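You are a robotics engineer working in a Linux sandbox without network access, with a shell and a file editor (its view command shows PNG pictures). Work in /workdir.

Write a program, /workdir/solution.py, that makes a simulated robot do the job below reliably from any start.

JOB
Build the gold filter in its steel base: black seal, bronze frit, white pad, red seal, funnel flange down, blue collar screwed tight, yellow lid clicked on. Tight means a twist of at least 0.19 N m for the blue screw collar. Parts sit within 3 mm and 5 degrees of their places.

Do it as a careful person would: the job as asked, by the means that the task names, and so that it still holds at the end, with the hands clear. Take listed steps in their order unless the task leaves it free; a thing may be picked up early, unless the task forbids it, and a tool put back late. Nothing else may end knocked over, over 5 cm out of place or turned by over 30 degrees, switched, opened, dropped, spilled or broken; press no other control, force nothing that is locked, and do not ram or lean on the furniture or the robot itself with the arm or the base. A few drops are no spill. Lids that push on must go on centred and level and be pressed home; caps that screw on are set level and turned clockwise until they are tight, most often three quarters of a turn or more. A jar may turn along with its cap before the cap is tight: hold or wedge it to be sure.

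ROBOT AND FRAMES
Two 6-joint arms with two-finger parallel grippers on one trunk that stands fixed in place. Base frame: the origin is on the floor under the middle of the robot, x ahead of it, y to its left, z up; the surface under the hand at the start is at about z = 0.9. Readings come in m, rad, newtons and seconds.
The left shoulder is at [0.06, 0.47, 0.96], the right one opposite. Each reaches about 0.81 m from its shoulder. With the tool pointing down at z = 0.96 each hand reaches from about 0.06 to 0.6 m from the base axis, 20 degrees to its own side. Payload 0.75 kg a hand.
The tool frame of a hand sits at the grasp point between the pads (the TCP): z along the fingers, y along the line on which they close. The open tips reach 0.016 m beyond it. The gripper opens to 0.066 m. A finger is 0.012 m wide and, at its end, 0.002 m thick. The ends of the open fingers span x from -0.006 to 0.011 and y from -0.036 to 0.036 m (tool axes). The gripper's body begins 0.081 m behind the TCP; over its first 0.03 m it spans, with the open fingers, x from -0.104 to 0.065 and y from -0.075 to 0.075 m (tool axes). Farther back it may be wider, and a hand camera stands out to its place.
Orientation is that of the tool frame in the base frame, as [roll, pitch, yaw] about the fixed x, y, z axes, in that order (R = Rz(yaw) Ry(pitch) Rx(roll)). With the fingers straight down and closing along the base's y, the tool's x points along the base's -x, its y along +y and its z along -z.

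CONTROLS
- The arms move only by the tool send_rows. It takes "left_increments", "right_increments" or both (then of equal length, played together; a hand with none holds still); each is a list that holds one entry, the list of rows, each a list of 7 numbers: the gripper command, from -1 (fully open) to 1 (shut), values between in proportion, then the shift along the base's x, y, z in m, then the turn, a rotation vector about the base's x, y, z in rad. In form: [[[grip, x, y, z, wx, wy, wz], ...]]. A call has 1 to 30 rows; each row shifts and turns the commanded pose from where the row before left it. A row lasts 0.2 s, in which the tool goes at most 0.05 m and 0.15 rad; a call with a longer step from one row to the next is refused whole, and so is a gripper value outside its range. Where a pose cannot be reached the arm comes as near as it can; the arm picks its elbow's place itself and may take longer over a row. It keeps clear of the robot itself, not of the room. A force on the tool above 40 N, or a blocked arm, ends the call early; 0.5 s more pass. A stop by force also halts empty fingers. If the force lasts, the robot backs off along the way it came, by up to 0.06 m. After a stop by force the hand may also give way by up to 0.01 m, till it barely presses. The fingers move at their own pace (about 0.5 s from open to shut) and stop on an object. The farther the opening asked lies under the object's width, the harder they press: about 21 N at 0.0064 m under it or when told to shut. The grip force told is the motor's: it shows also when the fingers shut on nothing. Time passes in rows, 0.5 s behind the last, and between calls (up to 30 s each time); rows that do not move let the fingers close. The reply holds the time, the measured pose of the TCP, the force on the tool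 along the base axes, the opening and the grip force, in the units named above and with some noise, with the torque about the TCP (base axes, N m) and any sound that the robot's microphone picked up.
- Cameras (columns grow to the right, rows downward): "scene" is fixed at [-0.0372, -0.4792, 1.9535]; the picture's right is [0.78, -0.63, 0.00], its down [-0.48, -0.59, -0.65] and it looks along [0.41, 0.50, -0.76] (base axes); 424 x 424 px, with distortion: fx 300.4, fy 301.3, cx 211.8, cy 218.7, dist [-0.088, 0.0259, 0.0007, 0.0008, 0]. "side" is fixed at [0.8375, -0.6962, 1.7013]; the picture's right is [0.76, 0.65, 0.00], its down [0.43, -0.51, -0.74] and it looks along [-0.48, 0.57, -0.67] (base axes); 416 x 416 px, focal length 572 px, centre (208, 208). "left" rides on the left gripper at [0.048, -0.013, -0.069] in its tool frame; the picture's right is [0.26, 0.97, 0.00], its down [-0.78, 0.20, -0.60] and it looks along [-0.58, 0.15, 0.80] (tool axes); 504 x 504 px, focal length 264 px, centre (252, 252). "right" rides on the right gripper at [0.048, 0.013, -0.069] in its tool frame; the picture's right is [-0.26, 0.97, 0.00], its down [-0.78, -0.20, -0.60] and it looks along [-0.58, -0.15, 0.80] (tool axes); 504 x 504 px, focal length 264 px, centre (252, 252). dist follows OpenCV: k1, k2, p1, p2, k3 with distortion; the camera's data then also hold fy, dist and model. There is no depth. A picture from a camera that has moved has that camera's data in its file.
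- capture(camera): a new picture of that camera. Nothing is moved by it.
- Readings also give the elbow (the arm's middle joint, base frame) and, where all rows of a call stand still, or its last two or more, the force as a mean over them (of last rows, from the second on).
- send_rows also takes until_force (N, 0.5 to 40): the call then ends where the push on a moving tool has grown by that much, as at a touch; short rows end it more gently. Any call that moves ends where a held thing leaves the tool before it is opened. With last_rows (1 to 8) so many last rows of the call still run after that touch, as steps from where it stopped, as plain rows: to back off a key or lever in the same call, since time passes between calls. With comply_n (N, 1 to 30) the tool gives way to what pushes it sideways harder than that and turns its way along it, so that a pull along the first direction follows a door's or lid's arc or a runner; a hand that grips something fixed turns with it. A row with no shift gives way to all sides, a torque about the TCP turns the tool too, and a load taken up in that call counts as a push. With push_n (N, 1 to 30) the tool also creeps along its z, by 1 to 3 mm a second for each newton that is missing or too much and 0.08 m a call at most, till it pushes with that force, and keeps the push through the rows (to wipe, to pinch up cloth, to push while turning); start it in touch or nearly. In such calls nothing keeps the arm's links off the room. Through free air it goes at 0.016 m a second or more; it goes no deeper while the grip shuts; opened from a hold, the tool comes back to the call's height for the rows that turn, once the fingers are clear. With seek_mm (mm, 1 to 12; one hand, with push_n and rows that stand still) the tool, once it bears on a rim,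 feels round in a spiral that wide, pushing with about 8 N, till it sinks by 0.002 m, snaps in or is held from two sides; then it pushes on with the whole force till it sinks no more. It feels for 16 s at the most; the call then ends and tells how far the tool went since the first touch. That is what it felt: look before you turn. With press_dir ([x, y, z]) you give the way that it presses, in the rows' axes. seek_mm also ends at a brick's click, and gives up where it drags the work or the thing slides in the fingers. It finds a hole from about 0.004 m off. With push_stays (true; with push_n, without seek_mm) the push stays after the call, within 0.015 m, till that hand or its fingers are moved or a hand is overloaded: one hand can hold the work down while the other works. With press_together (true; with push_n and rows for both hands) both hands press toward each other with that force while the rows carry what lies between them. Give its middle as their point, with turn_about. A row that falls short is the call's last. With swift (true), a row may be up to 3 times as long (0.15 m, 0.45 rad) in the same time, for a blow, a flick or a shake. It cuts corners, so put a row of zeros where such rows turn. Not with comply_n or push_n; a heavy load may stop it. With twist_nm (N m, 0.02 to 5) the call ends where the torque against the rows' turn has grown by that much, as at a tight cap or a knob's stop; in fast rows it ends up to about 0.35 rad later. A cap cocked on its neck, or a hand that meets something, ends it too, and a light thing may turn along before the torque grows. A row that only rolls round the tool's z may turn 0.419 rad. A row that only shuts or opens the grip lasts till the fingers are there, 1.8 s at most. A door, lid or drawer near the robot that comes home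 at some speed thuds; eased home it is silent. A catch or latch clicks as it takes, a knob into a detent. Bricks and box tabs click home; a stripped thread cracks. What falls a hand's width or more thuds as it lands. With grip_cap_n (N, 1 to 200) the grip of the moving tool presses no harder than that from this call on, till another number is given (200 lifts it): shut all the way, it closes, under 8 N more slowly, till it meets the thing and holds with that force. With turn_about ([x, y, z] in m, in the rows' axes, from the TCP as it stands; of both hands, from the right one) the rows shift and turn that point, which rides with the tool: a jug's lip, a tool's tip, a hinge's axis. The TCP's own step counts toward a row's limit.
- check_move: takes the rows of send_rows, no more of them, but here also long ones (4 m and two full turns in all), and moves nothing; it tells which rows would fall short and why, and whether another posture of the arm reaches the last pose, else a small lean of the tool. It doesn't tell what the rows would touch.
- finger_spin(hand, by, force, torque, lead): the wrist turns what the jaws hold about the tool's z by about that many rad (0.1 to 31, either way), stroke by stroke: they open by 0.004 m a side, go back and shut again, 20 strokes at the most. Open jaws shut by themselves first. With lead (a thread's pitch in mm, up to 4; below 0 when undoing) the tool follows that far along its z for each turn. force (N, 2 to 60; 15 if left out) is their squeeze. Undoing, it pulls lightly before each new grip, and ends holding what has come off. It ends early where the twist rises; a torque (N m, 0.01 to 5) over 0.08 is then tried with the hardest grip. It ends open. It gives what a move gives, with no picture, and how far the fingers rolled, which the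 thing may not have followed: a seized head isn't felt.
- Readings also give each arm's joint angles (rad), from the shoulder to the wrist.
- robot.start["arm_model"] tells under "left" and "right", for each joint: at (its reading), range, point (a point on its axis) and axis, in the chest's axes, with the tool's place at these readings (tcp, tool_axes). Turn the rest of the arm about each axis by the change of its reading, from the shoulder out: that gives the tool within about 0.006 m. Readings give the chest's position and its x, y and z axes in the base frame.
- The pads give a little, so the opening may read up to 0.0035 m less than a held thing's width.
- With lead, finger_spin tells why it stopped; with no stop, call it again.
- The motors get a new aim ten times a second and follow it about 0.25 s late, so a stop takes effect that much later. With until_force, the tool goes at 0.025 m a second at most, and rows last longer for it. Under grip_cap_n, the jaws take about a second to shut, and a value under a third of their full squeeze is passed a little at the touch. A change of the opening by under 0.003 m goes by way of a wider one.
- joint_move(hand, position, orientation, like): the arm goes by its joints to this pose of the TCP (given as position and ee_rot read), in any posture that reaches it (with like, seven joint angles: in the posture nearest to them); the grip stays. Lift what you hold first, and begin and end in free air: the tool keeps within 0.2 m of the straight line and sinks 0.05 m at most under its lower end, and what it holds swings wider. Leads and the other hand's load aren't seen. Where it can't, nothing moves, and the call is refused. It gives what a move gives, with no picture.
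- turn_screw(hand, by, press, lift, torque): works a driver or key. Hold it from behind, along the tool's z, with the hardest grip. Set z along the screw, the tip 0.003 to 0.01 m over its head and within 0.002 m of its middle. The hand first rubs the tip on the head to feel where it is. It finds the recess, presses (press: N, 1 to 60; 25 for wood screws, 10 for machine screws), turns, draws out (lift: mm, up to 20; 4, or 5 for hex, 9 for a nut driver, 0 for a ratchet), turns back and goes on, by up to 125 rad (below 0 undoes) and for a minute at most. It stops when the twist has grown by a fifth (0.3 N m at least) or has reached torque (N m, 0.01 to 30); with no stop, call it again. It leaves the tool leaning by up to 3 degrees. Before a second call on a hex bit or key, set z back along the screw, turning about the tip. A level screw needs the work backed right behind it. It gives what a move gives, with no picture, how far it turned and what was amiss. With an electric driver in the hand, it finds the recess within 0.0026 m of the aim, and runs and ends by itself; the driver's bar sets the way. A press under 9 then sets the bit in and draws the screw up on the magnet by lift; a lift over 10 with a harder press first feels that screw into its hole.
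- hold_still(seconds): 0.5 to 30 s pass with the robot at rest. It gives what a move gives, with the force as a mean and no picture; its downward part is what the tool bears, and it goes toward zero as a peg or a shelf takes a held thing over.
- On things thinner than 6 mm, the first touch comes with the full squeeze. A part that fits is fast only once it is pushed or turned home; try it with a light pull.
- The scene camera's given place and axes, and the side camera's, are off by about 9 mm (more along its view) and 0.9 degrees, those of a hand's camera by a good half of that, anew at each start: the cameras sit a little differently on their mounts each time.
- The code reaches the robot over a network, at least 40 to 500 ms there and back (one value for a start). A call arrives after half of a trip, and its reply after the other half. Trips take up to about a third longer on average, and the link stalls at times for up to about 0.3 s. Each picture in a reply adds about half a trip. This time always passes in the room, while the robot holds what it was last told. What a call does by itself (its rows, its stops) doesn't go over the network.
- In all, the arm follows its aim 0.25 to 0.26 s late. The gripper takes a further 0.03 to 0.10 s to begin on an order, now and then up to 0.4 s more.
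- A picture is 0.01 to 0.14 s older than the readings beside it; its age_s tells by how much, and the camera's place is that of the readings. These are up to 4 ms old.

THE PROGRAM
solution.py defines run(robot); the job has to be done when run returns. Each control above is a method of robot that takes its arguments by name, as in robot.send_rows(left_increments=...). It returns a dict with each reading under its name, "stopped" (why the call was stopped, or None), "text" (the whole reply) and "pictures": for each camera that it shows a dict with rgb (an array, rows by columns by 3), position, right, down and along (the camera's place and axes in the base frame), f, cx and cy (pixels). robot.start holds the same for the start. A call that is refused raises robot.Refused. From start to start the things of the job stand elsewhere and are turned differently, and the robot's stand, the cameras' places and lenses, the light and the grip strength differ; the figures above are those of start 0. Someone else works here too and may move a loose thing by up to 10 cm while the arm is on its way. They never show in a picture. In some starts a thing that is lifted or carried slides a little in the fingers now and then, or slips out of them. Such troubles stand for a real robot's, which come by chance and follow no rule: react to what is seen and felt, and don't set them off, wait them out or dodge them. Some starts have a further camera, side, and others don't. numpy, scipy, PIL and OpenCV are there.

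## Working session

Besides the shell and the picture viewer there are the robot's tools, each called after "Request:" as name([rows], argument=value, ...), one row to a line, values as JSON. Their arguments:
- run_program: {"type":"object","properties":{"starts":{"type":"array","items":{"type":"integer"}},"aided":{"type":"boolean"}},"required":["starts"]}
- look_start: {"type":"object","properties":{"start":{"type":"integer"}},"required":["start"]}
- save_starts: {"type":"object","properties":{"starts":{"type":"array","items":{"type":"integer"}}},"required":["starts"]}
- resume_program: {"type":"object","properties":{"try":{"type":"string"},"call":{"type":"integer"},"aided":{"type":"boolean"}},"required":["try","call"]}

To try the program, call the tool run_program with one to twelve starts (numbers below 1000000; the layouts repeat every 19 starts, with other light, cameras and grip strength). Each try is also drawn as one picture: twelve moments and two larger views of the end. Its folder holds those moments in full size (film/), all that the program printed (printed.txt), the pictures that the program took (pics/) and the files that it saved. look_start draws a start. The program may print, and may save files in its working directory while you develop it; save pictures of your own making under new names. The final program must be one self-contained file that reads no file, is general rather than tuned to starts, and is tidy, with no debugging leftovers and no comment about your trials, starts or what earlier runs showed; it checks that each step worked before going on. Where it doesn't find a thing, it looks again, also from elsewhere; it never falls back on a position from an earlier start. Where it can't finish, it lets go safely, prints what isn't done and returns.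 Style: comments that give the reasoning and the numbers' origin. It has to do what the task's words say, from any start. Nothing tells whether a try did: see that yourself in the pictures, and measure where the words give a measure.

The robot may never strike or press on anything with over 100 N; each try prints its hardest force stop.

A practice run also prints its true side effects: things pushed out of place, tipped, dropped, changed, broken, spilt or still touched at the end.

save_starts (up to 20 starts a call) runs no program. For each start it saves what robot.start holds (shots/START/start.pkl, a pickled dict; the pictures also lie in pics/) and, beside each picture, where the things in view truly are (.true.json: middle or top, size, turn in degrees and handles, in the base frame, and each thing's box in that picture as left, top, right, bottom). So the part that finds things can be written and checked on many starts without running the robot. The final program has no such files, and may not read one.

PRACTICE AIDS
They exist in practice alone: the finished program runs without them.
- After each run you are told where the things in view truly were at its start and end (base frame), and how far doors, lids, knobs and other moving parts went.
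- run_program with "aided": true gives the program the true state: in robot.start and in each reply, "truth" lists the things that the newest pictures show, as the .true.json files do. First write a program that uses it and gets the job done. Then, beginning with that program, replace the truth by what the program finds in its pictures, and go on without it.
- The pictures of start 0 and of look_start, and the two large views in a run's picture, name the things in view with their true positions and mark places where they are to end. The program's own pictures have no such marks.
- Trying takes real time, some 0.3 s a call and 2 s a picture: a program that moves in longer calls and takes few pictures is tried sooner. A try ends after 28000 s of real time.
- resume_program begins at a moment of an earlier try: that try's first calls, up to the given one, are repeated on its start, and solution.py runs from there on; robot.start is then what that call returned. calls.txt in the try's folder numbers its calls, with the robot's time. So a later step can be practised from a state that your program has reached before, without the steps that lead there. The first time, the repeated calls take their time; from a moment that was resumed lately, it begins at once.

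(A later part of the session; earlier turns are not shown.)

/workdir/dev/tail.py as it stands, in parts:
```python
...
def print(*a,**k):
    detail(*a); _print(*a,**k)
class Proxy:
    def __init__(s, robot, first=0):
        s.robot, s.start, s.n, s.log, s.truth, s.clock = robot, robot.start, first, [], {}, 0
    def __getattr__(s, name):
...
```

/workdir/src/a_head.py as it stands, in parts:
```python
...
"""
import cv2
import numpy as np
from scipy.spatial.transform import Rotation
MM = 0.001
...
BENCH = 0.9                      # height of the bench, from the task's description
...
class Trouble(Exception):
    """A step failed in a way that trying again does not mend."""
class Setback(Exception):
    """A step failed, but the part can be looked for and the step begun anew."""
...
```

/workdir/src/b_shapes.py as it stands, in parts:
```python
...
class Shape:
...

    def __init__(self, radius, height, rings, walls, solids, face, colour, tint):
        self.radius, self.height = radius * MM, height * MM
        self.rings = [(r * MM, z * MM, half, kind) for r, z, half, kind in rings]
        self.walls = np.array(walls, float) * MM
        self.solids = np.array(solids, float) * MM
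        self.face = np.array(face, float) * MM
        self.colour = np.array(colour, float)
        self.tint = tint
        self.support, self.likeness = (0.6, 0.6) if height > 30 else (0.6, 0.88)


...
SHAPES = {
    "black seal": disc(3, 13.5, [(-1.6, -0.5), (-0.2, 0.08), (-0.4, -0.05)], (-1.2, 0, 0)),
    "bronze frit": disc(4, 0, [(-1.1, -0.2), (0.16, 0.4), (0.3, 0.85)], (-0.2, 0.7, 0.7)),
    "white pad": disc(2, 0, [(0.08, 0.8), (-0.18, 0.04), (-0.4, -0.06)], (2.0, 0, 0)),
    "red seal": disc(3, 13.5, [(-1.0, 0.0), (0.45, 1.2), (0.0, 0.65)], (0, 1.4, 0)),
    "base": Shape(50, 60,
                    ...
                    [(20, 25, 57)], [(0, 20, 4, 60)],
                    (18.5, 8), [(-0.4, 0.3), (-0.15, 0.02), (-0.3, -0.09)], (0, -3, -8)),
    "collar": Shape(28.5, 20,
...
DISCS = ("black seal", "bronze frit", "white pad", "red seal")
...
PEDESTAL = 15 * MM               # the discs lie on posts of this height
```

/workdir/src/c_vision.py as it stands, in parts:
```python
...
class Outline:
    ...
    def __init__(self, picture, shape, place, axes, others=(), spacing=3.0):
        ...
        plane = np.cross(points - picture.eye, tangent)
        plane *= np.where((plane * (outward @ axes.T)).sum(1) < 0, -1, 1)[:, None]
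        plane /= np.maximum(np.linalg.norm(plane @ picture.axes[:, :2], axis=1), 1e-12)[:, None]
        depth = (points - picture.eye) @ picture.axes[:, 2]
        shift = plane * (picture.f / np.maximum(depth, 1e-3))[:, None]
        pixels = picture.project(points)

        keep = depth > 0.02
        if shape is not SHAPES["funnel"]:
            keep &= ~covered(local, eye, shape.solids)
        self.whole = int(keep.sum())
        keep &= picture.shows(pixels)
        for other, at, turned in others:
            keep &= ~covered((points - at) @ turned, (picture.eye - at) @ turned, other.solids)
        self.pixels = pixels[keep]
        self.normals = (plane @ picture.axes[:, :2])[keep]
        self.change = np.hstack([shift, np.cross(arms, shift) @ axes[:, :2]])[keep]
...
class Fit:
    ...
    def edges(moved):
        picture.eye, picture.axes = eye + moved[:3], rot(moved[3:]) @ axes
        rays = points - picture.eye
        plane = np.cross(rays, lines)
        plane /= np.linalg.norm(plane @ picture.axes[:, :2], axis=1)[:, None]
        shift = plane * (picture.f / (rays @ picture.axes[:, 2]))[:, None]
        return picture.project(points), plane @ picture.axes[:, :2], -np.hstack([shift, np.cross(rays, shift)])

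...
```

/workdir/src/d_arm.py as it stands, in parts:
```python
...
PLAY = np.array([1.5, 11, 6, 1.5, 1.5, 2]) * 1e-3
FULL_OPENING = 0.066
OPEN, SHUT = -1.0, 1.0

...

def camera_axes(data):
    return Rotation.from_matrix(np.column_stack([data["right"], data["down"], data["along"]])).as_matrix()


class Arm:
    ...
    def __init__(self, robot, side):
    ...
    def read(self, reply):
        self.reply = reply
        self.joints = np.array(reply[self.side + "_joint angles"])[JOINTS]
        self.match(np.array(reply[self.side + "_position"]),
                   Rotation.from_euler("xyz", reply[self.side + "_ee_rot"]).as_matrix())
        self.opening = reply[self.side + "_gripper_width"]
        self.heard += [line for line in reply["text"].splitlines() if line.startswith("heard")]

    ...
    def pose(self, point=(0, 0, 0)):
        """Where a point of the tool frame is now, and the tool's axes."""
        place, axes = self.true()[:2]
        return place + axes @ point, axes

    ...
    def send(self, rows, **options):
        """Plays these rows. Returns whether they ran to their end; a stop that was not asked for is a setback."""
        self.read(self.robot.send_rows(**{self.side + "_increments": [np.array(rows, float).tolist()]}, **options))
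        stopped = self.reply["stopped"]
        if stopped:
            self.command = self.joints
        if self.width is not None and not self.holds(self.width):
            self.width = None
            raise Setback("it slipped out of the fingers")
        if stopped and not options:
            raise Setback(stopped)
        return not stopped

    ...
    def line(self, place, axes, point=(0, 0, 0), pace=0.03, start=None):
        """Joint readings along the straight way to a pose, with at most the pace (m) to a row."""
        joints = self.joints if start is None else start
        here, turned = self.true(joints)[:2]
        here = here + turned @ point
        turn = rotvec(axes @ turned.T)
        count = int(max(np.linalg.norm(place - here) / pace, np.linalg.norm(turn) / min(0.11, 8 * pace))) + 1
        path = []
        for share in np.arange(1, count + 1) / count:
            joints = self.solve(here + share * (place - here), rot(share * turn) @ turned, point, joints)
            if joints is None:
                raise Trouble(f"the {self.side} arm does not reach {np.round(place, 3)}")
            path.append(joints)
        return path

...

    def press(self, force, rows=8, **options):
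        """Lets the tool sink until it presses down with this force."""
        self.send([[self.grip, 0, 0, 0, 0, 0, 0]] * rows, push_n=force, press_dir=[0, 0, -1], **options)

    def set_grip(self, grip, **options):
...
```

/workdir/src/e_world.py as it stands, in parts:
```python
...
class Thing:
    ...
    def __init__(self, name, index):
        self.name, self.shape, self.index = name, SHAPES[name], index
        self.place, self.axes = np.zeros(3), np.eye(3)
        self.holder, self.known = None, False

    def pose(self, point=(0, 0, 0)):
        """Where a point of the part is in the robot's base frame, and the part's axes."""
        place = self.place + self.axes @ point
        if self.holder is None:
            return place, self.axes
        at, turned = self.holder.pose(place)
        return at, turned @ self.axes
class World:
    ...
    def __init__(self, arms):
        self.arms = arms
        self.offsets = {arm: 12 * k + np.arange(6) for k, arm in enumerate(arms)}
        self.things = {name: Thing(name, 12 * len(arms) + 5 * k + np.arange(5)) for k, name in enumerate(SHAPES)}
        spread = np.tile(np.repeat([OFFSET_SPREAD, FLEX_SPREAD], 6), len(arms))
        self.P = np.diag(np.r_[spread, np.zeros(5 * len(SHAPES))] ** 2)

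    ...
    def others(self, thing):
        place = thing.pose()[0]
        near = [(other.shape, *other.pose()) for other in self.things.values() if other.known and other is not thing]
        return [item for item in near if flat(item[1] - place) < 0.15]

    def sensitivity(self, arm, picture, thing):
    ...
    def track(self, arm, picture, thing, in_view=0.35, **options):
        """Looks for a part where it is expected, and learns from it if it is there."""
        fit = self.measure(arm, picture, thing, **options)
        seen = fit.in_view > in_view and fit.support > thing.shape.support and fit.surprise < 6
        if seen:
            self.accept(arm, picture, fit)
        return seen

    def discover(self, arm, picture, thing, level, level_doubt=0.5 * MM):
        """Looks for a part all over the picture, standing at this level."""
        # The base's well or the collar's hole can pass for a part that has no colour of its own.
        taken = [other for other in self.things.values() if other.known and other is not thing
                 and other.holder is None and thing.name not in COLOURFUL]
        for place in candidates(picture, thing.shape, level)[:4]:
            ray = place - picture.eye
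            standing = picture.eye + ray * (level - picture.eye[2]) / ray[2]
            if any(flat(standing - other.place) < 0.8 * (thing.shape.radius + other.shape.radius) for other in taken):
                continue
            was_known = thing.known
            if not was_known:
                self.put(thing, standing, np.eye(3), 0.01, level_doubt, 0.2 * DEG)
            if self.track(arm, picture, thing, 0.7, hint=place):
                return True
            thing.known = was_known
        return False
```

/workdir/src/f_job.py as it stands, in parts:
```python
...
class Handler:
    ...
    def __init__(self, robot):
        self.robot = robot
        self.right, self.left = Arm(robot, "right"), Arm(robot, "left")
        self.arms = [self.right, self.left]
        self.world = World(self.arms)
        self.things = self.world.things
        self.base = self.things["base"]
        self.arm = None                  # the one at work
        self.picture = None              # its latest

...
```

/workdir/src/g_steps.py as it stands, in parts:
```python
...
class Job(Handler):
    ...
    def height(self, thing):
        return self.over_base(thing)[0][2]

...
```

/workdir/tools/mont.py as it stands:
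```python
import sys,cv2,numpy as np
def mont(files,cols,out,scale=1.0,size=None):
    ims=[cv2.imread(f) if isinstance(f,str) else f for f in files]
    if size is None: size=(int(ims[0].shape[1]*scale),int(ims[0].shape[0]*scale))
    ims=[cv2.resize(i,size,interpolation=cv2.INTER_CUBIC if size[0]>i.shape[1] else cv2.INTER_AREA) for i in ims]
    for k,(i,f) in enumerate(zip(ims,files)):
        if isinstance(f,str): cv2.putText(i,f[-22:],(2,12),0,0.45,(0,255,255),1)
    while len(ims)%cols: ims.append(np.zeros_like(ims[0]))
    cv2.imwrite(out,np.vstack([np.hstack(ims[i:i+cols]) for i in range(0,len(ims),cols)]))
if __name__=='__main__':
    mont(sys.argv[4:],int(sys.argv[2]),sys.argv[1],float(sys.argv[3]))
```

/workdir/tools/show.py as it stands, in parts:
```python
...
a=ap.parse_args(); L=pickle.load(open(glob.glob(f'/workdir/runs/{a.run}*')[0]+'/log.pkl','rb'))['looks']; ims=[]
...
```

```bash
cd /workdir && for s in 0 4 7 9; do grep -A6 -E "^LET GO (black|bronze|white|red)" runs/020_start$s/detail.txt | grep -E "LET GO| L[0-9]+ . (black|bronze|white|red)" | cut -c1-175; done; echo; sed -n '/MARK .above collar/,/trying again/p' runs/020_start4/detail.txt | cut -c1-180 | tail -22
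```

```text
LET GO black seal [-0.4 -0.3 66.7] 0.3
  [40] L13 r black seal  view 0.75 sup 0.85 surp 0.9 [-0.4 -0.2  0.2] [-0.9  0.2] over [ 0. -0. 44.] 0.0 TRUE [ 0. -0. 43.] tilt 0
LET GO bronze frit [ 0.1 -0.6 62.9] 0.1
  [68] L22 r bronze frit view 0.58 sup 0.64 surp 2.8 [0.5 0.5 3.5] [-0.8 -1.7] over [-0. -0. 47.] 0.0 TRUE [ 1. -0. 47.] tilt 0
LET GO white pad [-0.1 -0.1 65. ] 0.2
  [95] L31 r white pad   view 0.32 sup 0.95 surp 0.8 [ 0.3 -0.   1. ] [-0.1 -0.2] over [-0. -0. 51.] 0.0 TRUE [ 1. -0. 51.] tilt 0
LET GO red seal [ 0.4 -0.7 65.5] 0.4
  [119] L40 r red seal    view 0.51 sup 1.00 surp 0.7 [ 0.2 -0.4 -0.1] [ 0.2 -0.2] over [-0. -0. 53.] 0.0 TRUE [ 0. -1. 53.] tilt 0
LET GO black seal [-0.1  0.6 66.3] 0.1
  [39] L12 l black seal  view 0.23 sup 0.56 surp 2.3 [ 0.4  1.  -2.4] [ 1.4 -0.1] over [ 0. -0. 44.] 0.0 TRUE [-1.  2. 51.] tilt 25
LET GO bronze frit [ 0.1 -0.2 65.2] 0.4
  [63] L21 l bronze frit view 0.55 sup 0.71 surp 2.5 [ 0.5 -0.2  3.4] [ 0.8 -1.3] over [-0. -0. 47.] 0.0 TRUE [ 0.  0. 47.] tilt 0
LET GO white pad [-0.3 -0.  66.9] 0.3
  [92] L30 l white pad   view 0.55 sup 0.97 surp 1.1 [ 0.6 -0.   1. ] [-0.4 -0.1] over [ 0. -0. 51.] 0.0 TRUE [ 1. -1. 51.] tilt 0
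LET GO red seal [ 0.2  0.6 68.3] 0.2
  [125] L39 l red seal    view 0.51 sup 0.98 surp 0.6 [ 0.3  0.2 -0.4] [-0.4 -0.3] over [-0. -0. 53.] 0.0 TRUE [ 0.  1. 53.] tilt 0
LET GO black seal [ 0.2  0.2 67.9] 0.1
  [45] L13 l black seal  view 0.33 sup 0.92 surp 0.8 [ 0.2  0.3 -0.9] [0.3 0.2] over [-0.  0. 44.] 0.0 TRUE [-0.  1. 43.] tilt 0
LET GO bronze frit [-0.3 -0.4 62.3] 0.4
  [74] L22 l bronze frit view 0.58 sup 0.64 surp 2.4 [0.6 0.2 3.3] [-0.5  0.1] over [-0.  0. 47.] 0.0 TRUE [-1. -0. 47.] tilt 0
LET GO white pad [-0.1 -0.8 67.5] 0.3
  [116] L33 l white pad   view 0.26 sup 1.00 surp 0.6 [ 0.2 -0.1  0.7] [-0.1  0.3] over [-0. -0. 51.] 0.0 TRUE [-0. -0. 51.] tilt 0
LET GO red seal [ 0.2 -0.5 65.5] 0.2
  [149] L43 l red seal    view 0.52 sup 0.98 surp 0.6 [ 0.2 -0.4 -0.1] [-0.2 -0.3] over [-0. -0. 53.] 0.0 TRUE [-0. -0. 53.] tilt 0
LET GO black seal [ 0.2  0.  62.2] 0.5
  [42] L13 l black seal  view 0.63 sup 0.70 surp 0.7 [0.  0.3 0.2] [ 0.2 -0.8] over [ 0.  0. 44.] 0.0 TRUE [-0.  0. 43.] tilt 0
LET GO bronze frit [-0.8  0.1 61.7] 0.1
  [67] L22 l bronze frit view 0.58 sup 0.69 surp 2.5 [ 0.7 -0.4  3.4] [-0.9 -0.3] over [ 0.  0. 47.] 0.0 TRUE [-0.  0. 47.] tilt 0
LET GO white pad [-0.3 -0.4 65.1] 0.7
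  [99] L32 l white pad   view 0.00 sup 0.00 surp 0.0 [-0.2 -0.2  0.7] [0.1 0.4] over [-0.  0. 51.] 0.0 TRUE [-0. -1. 51.] tilt 0
LET GO red seal [-0.1 -0.6 66.5] 0.4
  [141] L43 l red seal    view 0.52 sup 1.00 surp 1.0 [-0.4 -0.5  0. ] [-0.6 -0.3] over [-0.  0. 53.] 0.0 TRUE [-0. -1. 53.] tilt 0

  [182] L57 r funnel      view 0.57 sup 0.76 surp 1.2 [ 0.   0.  -0.1] [ 0.1 -0.2] over [ 0.1  0.2 56.6] 0.1 TRUE [ 0.  0. 56.] tilt 0
  [182] L57 r collar      view 0.90 sup 0.97 surp 0.1 [ 0. -0. -0.] [-0. -0.] over [  1.2   0.9 124.5] 0.5 TRUE [  1.   1. 124.] tilt 1
   [183] send_rows r 3  p [0.4948, -0.0874, 1.0267] F [7.9, 5.4, 1.0] Mz -0.01 w 0.0565
  [184] L58 r base        view 0.46 sup 0.90 surp 0.3 [ 0.2 -0.2  0.1] [-0. -0.]  TRUE [0.501, -0.079, 0.93] yaw -48.0 tilt 0
  [184] L58 r funnel      view 0.59 sup 0.46 surp 3.9 [-0.6 -0.2  1.5] [0.2 0.1] over [ 0.1  0.2 56.6] 0.1 TRUE [ 0.  0. 56.] tilt 0
  [184] L58 r collar      view 0.78 sup 0.98 surp 0.6 [ 0.   0.1 -0. ] [ 0.1 -0.2] over [  0.3   0.6 105. ] 0.1 TRUE [  0.   0. 105.] tilt 1
   [185] send_rows r 5 {'push_n': 5} p [0.494, -0.0878, 1.0136] F [6.0, 6.4, 2.2] Mz 0.02 w 0.0565
  [186] L59 r base        view 0.48 sup 0.81 surp 0.3 [-0.  -0.1 -0.1] [-0.  0.]  TRUE [0.501, -0.079, 0.93] yaw -48.0 tilt 0
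  [186] L59 r funnel      view 0.71 sup 0.81 surp 0.3 [-0.1 -0.1  0. ] [-0.  0.] over [ 0.1  0.2 56.6] 0.1 TRUE [ 0.  0. 56.] tilt 0
  [186] L59 r collar      view 0.49 sup 0.90 surp 0.3 [ 0.1  0.1 -0. ] [ 0.1 -0.1] over [-0.1  0.3 92. ] 0.5 TRUE [ 0.  0. 91.] tilt 1
   [187] send_rows r 4  p [0.492, -0.0896, 0.9879] F [5.8, 4.4, 1.7] Mz 0.01 w 0.0565
   [188] send_rows r 2  p [0.4924, -0.0892, 0.9875] F [-4.6, -5.1, -1.6] Mz 0.04 w 0.0565
   [189] send_rows r 5  p [0.4945, -0.0876, 0.9888] F [-2.9, -3.1, -1.3] Mz 0.03 w 0.0565
  [190] L60 r base        view 0.28 sup 0.83 surp 0.9 [0.2 0.2 0.1] [-0.  -0.1]  TRUE [0.501, -0.079, 0.93] yaw -48.0 tilt 0
  [190] L60 r funnel      view 0.65 sup 0.71 surp 1.1 [ 0.1 -0.   0.2] [-0.1  0.1] over [ 0.1  0.2 56.6] 0.1 TRUE [ 0.  0. 56.] tilt 0
  [190] L60 r collar      view 0.45 sup 0.94 surp 0.4 [ 0.1 -0.  -0.1] [ 0.  -0.1] over [ 0.1  0.  67.1] 0.2 TRUE [ 0.  0. 66.] tilt 1
   [191] send_rows r 8 {'push_n': 5} p [0.4961, -0.0856, 0.981] F [0.3, -0.1, 7.7] Mz -0.01 w 0.0565
  [192] L61 r base        view 0.29 sup 0.84 surp 0.7 [-0.1  0.1 -0.3] [ 0. -0.]  TRUE [0.501, -0.079, 0.93] yaw -48.0 tilt 0
  [192] L61 r funnel      view 0.72 sup 0.50 surp 4.6 [-0.5 -0.2  1.2] [-0.3 -0.3] over [ 0.1  0.2 56.6] 0.1 TRUE [ 3.  2. 58.] tilt 6
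  [192] L61 r collar      view 0.27 sup 0.63 surp 2.6 [ 0.1 -0.5  0.6] [-1.5  1.6] over [ 2.2  1.8 58.6] 1.2 TRUE [ 2.  1. 58.] tilt 5
  [192] L61 r collar      view 0.29 sup 0.95 surp 1.0 [-1.5 -1.2  0.2] [-3.7  6.2] over [ 2.2  1.8 58.6] 1.2 TRUE [ 2.  1. 58.] tilt 5
collar: it is not seen in the fingers; trying again
```

```bash
cd /workdir && cat tools/show.py dev/rep.py dev/load.py; python - <<'E'
import pickle,numpy as np,cv2
ims=[]
for s,ls in ((4,(12,21,30,39)),(0,(13,22,31,40)),(9,(13,22,32,43)),(7,(13,22,33,43))):
    L=pickle.load(open(f'runs/020_start{s}/log.pkl','rb'))['looks']
    for i in ls:
        im=cv2.imdecode(L[i]['jpg'],1)[:,:,::-1]
        f=[f for f in L[i]['fits'] if f['name']=='base'][0]
        loc=(f['place']+f['axes'][:,2]*0.055-f['eye'])@f['cam']; c=(loc[:2]/loc[2]*264+252).astype(int)
        im=cv2.copyMakeBorder(im,100,100,100,100,0); c+=100
        ims.append(cv2.resize(im[c[1]-70:c[1]+70,c[0]-70:c[0]+70],(280,280),interpolation=cv2.INTER_CUBIC))
cv2.imwrite('view/a.png',np.vstack([np.hstack(ims[i:i+4]) for i in range(0,16,4)]))
E
```

```text
"show.py run looks... : overlays of the fits"
exec(open('/workdir/dev/load.py').read())
import argparse
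ap=argparse.ArgumentParser(); ap.add_argument('run'); ap.add_argument('looks',nargs='+'); ap.add_argument('-s',type=int,default=480); ap.add_argument('-c',type=int,default=3); ap.add_argument('-f',action='store_true'); ap.add_argument('-n',action='store_true'); ap.add_argument('-o')
a=ap.parse_args(); L=pickle.load(open(glob.glob(f'/workdir/runs/{a.run}*')[0]+'/log.pkl','rb'))['looks']; ims=[]
for w in a.looks:
    for i in (range(int(w.split(':')[0]),min(len(L),int(w.split(':')[1]))) if ':' in w else [int(w)]):
        l=L[i]; F=[f for f in l['fits'] if not a.o or a.o in f['name']]; pts=[f['pixels'] for f in F]; box=None
        if a.f or not pts: box=(252,252,504)
        elif a.n: p=np.vstack(pts); lo=p.min(0)-10; hi=p.max(0)+10; box=(*(lo+hi)/2,max(hi-lo))
        ims.append(draw(cv2.imdecode(l['jpg'],1),[] if a.n else pts,box=box,size=a.s,text=f'L{i} '+' '.join(f"{f['name'][:5]} {f['support']:.2f}" for f in F)))
mont(ims,min(a.c,len(ims)),'/workdir/view/a.png')
exec(open('/workdir/dev/load.py').read())
exec(open('/workdir/dev/tail.py').read())
def replay(run,i):
    D=pickle.load(open(glob.glob(f'/workdir/runs/{run}*')[0]+'/log.pkl','rb'))
    class R: pass
    r=R(); r.start=D['start']; job=Handler(r); l=D['looks'][i]; restore(job,l['state'])
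    arm=getattr(job,l['side']); p=Picture(dict(rgb=cv2.imdecode(l['jpg'],1),**l['cam']),l['joints'],l['opening']); job.world.prepare(arm,p)
    return job,arm,p,l
def showfit(job,p,l,th,f,size=600,box=None):
    L=Outline(p,th.shape,f.place,f.axes,job.world.others(th))
    off,found=p.nearest_edges(L.pixels,L.normals,1.5,L.signs,th.shape.tint)
    ok=found&(abs(off)<0.9)
    return draw(cv2.imdecode(l['jpg'],1),[L.pixels[~ok],L.pixels[ok]],size=size,box=box,text=f'{th.name} {f.support:.2f} {f.in_view:.2f}')
import sys,glob,pickle,json,time
sys.path[:0]=['/workdir/dev','/workdir/tools']
for _f in sorted(glob.glob('/workdir/src/[a-y]_*.py')): exec(compile(open(_f).read(),_f,'exec'))
from mont import mont
np.set_printoptions(precision=4,suppress=True,linewidth=200)
def rpy(a): return Rotation.from_euler('xyz',a).as_matrix()
def draw(rgb,pts,box=None,size=500,mask=None,text=''):
    pts=[p for p in pts if len(p)]
    if box is None:
        allp=np.vstack(pts); lo=allp.min(0)-10; hi=allp.max(0)+10; w=max(hi-lo); c=(lo+hi)/2
    else: c=np.array(box[:2]); w=box[2]
    k=size/w; M=np.array([[k,0,size/2-k*c[0]],[0,k,size/2-k*c[1]]])
    im=np.ascontiguousarray(rgb[:,:,::-1]).astype(np.uint8)
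    if mask is not None: im[mask==0,1]=im[mask==0,1]//2+40
    im=cv2.warpAffine(im,M,(size,size),flags=cv2.INTER_CUBIC)
    C=[(0,0,255),(0,255,0),(255,0,255),(255,255,0),(0,255,255),(255,0,0),(0,128,255),(255,255,255)]
    for j,p in enumerate(pts):
        for u in p: cv2.circle(im,tuple((np.round((u*k+M[:,2])*8)).astype(int).tolist()),8,C[j%len(C)],-1,cv2.LINE_AA,3)
    cv2.putText(im,text,(3,14),0,.45,(0,0,0),3); cv2.putText(im,text,(3,14),0,.45,(0,255,255),1)
    return im
TN={"base":"steel filter base","black seal":"black seal","bronze frit":"bronze frit","white pad":"white filter pad","red seal":"red seal","funnel":"clear filter funnel","collar":"blue screw collar","lid":"yellow funnel lid"}
def layout(s):
    T={}
    for f in glob.glob(f'/workdir/shots/{s%19}/pics/*.true.json'):
        for t in json.load(open(f))['things']: T[t['name']]=t
    o={}
    for k,n in TN.items():
        if n not in T: continue
        t=T[n]; c=np.array(t['centre']); c[2]=t['foot_top_z'][0]
        if k=='base': y=np.radians(t['yaw']); c[:2]-=0.011*np.array([-np.sin(y),np.cos(y)])
        o[k]=c
    return o
```

View /workdir/view/a.png

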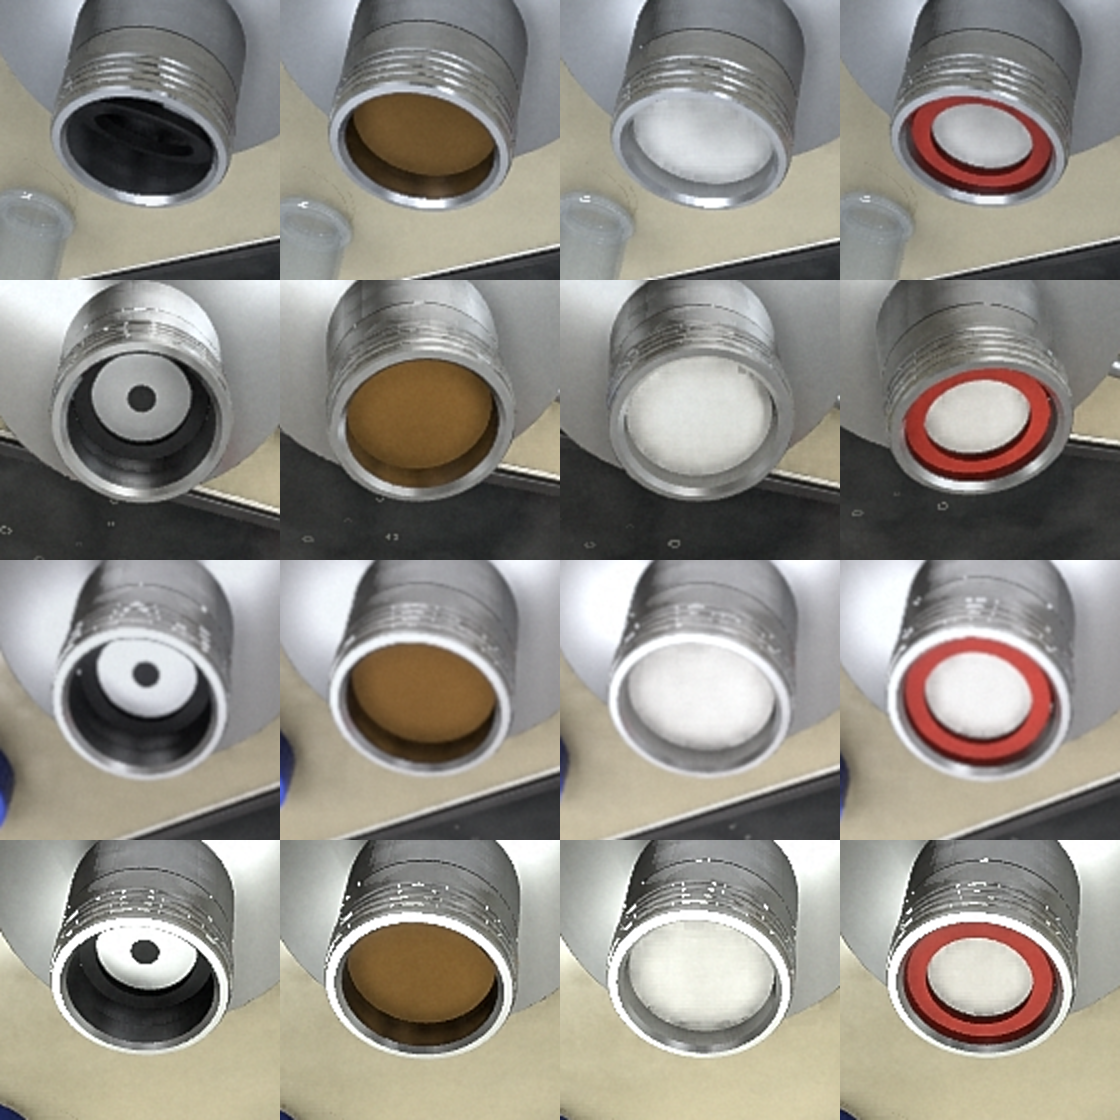

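```bash
cd /workdir && mkdir -p old && cp -r src old/src_020 && python - <<'E'
import re
def sub(path, a, b, count=1):
    s=open(path).read(); assert a in s, (path,a); open(path,'w').write(s.replace(a,b,count))
# ---- head
sub('src/a_head.py','import cv2\n','import copy\n\nimport cv2\n')
# ---- shapes
sub('src/b_shapes.py','''    def __init__(self, radius, height, rings, walls, solids, face, colour, tint):
''','''    def __init__(self, radius, height, rings, walls, solids, face, colour, tint, clear=False):
''')
sub('src/b_shapes.py','''        self.tint = tint
        self.support, self.likeness = (0.6, 0.6) if height > 30 else (0.6, 0.88)
''','''        self.tint, self.clear = tint, clear
        # The edge strength that makes a candidate: steel and clear plastic show fainter edges.
        self.likeness = 0.6 if height > 30 else 0.88

    def carrying(self, other, height):
        """This shape, partly hidden by another one that sits on its axis at this height."""
        laden = copy.copy(self)
        laden.solids = np.vstack([self.solids, other.solids + (0, 0, height, height)])
        return laden
''')
sub('src/b_shapes.py','(0, -3, -8)),','(0, -3, -8), clear=True),')
sub('src/c_vision.py','if shape is not SHAPES["funnel"]:','if not shape.clear:')
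# ---- world
sub('src/e_world.py','''        self.holder, self.known = None, False
''','''        self.holder, self.known = None, False
        self.level = (BENCH + PEDESTAL * (name in DISCS), 0.5 * MM)      # where to look for it, and the doubt

    def lose(self):
        """Forgets the part's place. It may now lie on the bench or on something low."""
        self.holder, self.known = None, False
        self.level = (BENCH + PEDESTAL / 2 * (self.name in DISCS), 8 * MM)
''')
sub('src/e_world.py','''        near = [(other.shape, *other.pose()) for other in self.things.values() if other.known and other is not thing]
''','''        near = [(other.shape, *other.pose()) for other in self.things.values()
                if other.known and thing not in (other, other.holder) and not (other.name in DISCS and other.holder is self.base)]
''')
sub('src/e_world.py','''        spread = np.tile(''','''        self.base = self.things["base"]
        spread = np.tile(''')
sub('src/e_world.py','fit.support > thing.shape.support','fit.support > 0.6')
sub('src/e_world.py','''    def discover(self, arm, picture, thing, level, level_doubt=0.5 * MM):
        """Looks for a part all over the picture, standing at this level."""
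''','''    def discover(self, arm, picture, thing):
        """Looks for a part all over the picture."""
        level, level_doubt = thing.level
''')
# ---- arm
sub('src/d_arm.py','''FULL_OPENING = 0.066
''','''SINKING = np.array([0, 1, 1, 0, 0, 0])       # the way in which the joints lag while the hand presses down
FULL_OPENING = 0.066
''')
sub('src/d_arm.py','''        self.read(self.robot.send_rows(**{self.side + "_increments": [np.array(rows, float).tolist()]}, **options))
        stopped = self.reply["stopped"]
        if stopped:
            self.command = self.joints
''','''        try:
            self.read(self.robot.send_rows(**{self.side + "_increments": [np.array(rows, float).tolist()]}, **options))
        except self.robot.Refused as refusal:
            raise Setback(refusal) from None
        stopped = self.reply["stopped"]
        if stopped or "push_n" in options:
            self.command = self.joints + SINKING * PLAY
''')
sub('src/d_arm.py','''        if stopped and not options:
            raise Setback(stopped)''','''        if stopped and not {"twist_nm", "seek_mm"} & set(options):
            raise Setback(stopped)''')
sub('src/d_arm.py','raise Trouble(f"the {self.side} arm does not reach','raise Setback(f"the {self.side} arm does not reach')
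sub('src/d_arm.py','''    def press(self, force, rows=8, **options):
        """Lets the tool sink until it presses down with this force."""
        self.send([[self.grip, 0, 0, 0, 0, 0, 0]] * rows, push_n=force, press_dir=[0, 0, -1], **options)
''','''    def press(self, force, rows=8, **options):
        """Lets the tool sink until it presses down with this force."""
        self.send([[self.grip, 0, 0, 0, 0, 0, 0]] * rows, **pushing(force), **options)
''')
sub('src/d_arm.py','''def camera_axes(data):''','''def pushing(force):
    return {"push_n": force, "press_dir": [0, 0, -1]}


def camera_axes(data):''')
sub('dev/tail.py',"s.robot, s.start, s.n, s.log, s.truth, s.clock = robot, robot.start, first, [], {}, 0","s.robot, s.start, s.n, s.log, s.truth, s.clock = robot, robot.start, first, [], {}, 0; s.Refused = robot.Refused")
E
grep -h -i "stopped in\|gave up\|seek" runs/01[0-9]_*/detail.txt runs/020*/detail.txt 2>/dev/null | cut -c1-330 | head -5; python - <<'E'
import pickle,glob
for f in sorted(glob.glob('/workdir/runs/01*/log.pkl')):
    try: L=pickle.load(open(f,'rb'))
    except Exception as e: continue
    C=L['calls'] if isinstance(L,dict) and 'calls' in L else []
    for c in C:
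        try:
            if 'seek_mm' in c[2]: print(f[-22:], c[3]['stopped'], '|', c[3]['text'].split('\n')[-1][:200])
        except Exception: pass
E
grep -h -A4 "LET GO funnel" runs/020*/detail.txt | grep "funnel" | cut -c1-170
```

```text
   [287] send_rows r 6  p [0.4753, -0.1693, 0.9882] F [0.9, 0.0, 0.2] Mz -0.03 w 0.0659 stops so far: 1, the hardest at 40 N stopped in row 5 (right hand): the force on the tool passed its limit at 40 N (the readings are from after the stop); the commanded pose is now the measured one
collar: stopped in row 5 (right hand): the force on the tool passed its limit at 40 N (the readings are from after the stop); the commanded pose is now the measured one; trying again
   [181] send_rows l 8 {'push_n': 8, 'seek_mm': 2.5} p [0.4469, -0.0608, 1.0047] F [-1.9, 2.0, 11.5] Mz 0.12 w 0.0387
   [251] send_rows r 8 {'push_n': 8, 'seek_mm': 2.5} p [0.4458, -0.0591, 0.9771] F [-2.8, -1.8, 3.4] Mz 0.02 w 0.0554 stopped in row 8 (right hand): it sank and bears again, or is held from two sides; the commanded pose is now the measured one
   [369] send_rows r 17 {'twist_nm': 0.3, 'push_n': 8} p [0.4354, -0.055, 0.9691] F [-3.1, -2.8, 0.3] Mz -0.2 w 0.0491 stopped in row 4 (right hand): the torque grew by the amount asked; the commanded pose is now the measured one
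LET GO funnel [ 0.4  0.  57.4] 0.1
  [146] L50 r funnel      view 1.00 sup 0.88 surp 1.0 [ 0.4 -0.2  1.4] [-0.3  0.2] over [-0. -0. 56.] 0.0 TRUE [ 0. -0. 56.] tilt 0
LET GO funnel [ 0.2  0.4 56.3] 0.1
  [161] L50 r funnel      view 1.00 sup 0.86 surp 0.5 [0.1 0.2 0.5] [-0.1 -0.1] over [ 0. -0. 56.] 0.0 TRUE [ 0.  0. 56.] tilt 0
LET GO funnel [ 0.4  0.  57.9] 3.4
  [185] L54 l funnel      view 1.00 sup 0.82 surp 1.5 [-0.2  1.   0.9] [-0.  -0.4] over [-0.  0. 56.] 0.0 TRUE [-0.  1. 56.] tilt 0
LET GO funnel [-0.7 -0.  57. ] 0.6
  [187] L55 l funnel      view 1.00 sup 0.80 surp 1.1 [-0.7 -0.1  0.8] [-0.1 -0. ] over [-0.  0. 56.] 0.0 TRUE [-0. -1. 56.] tilt 0
```

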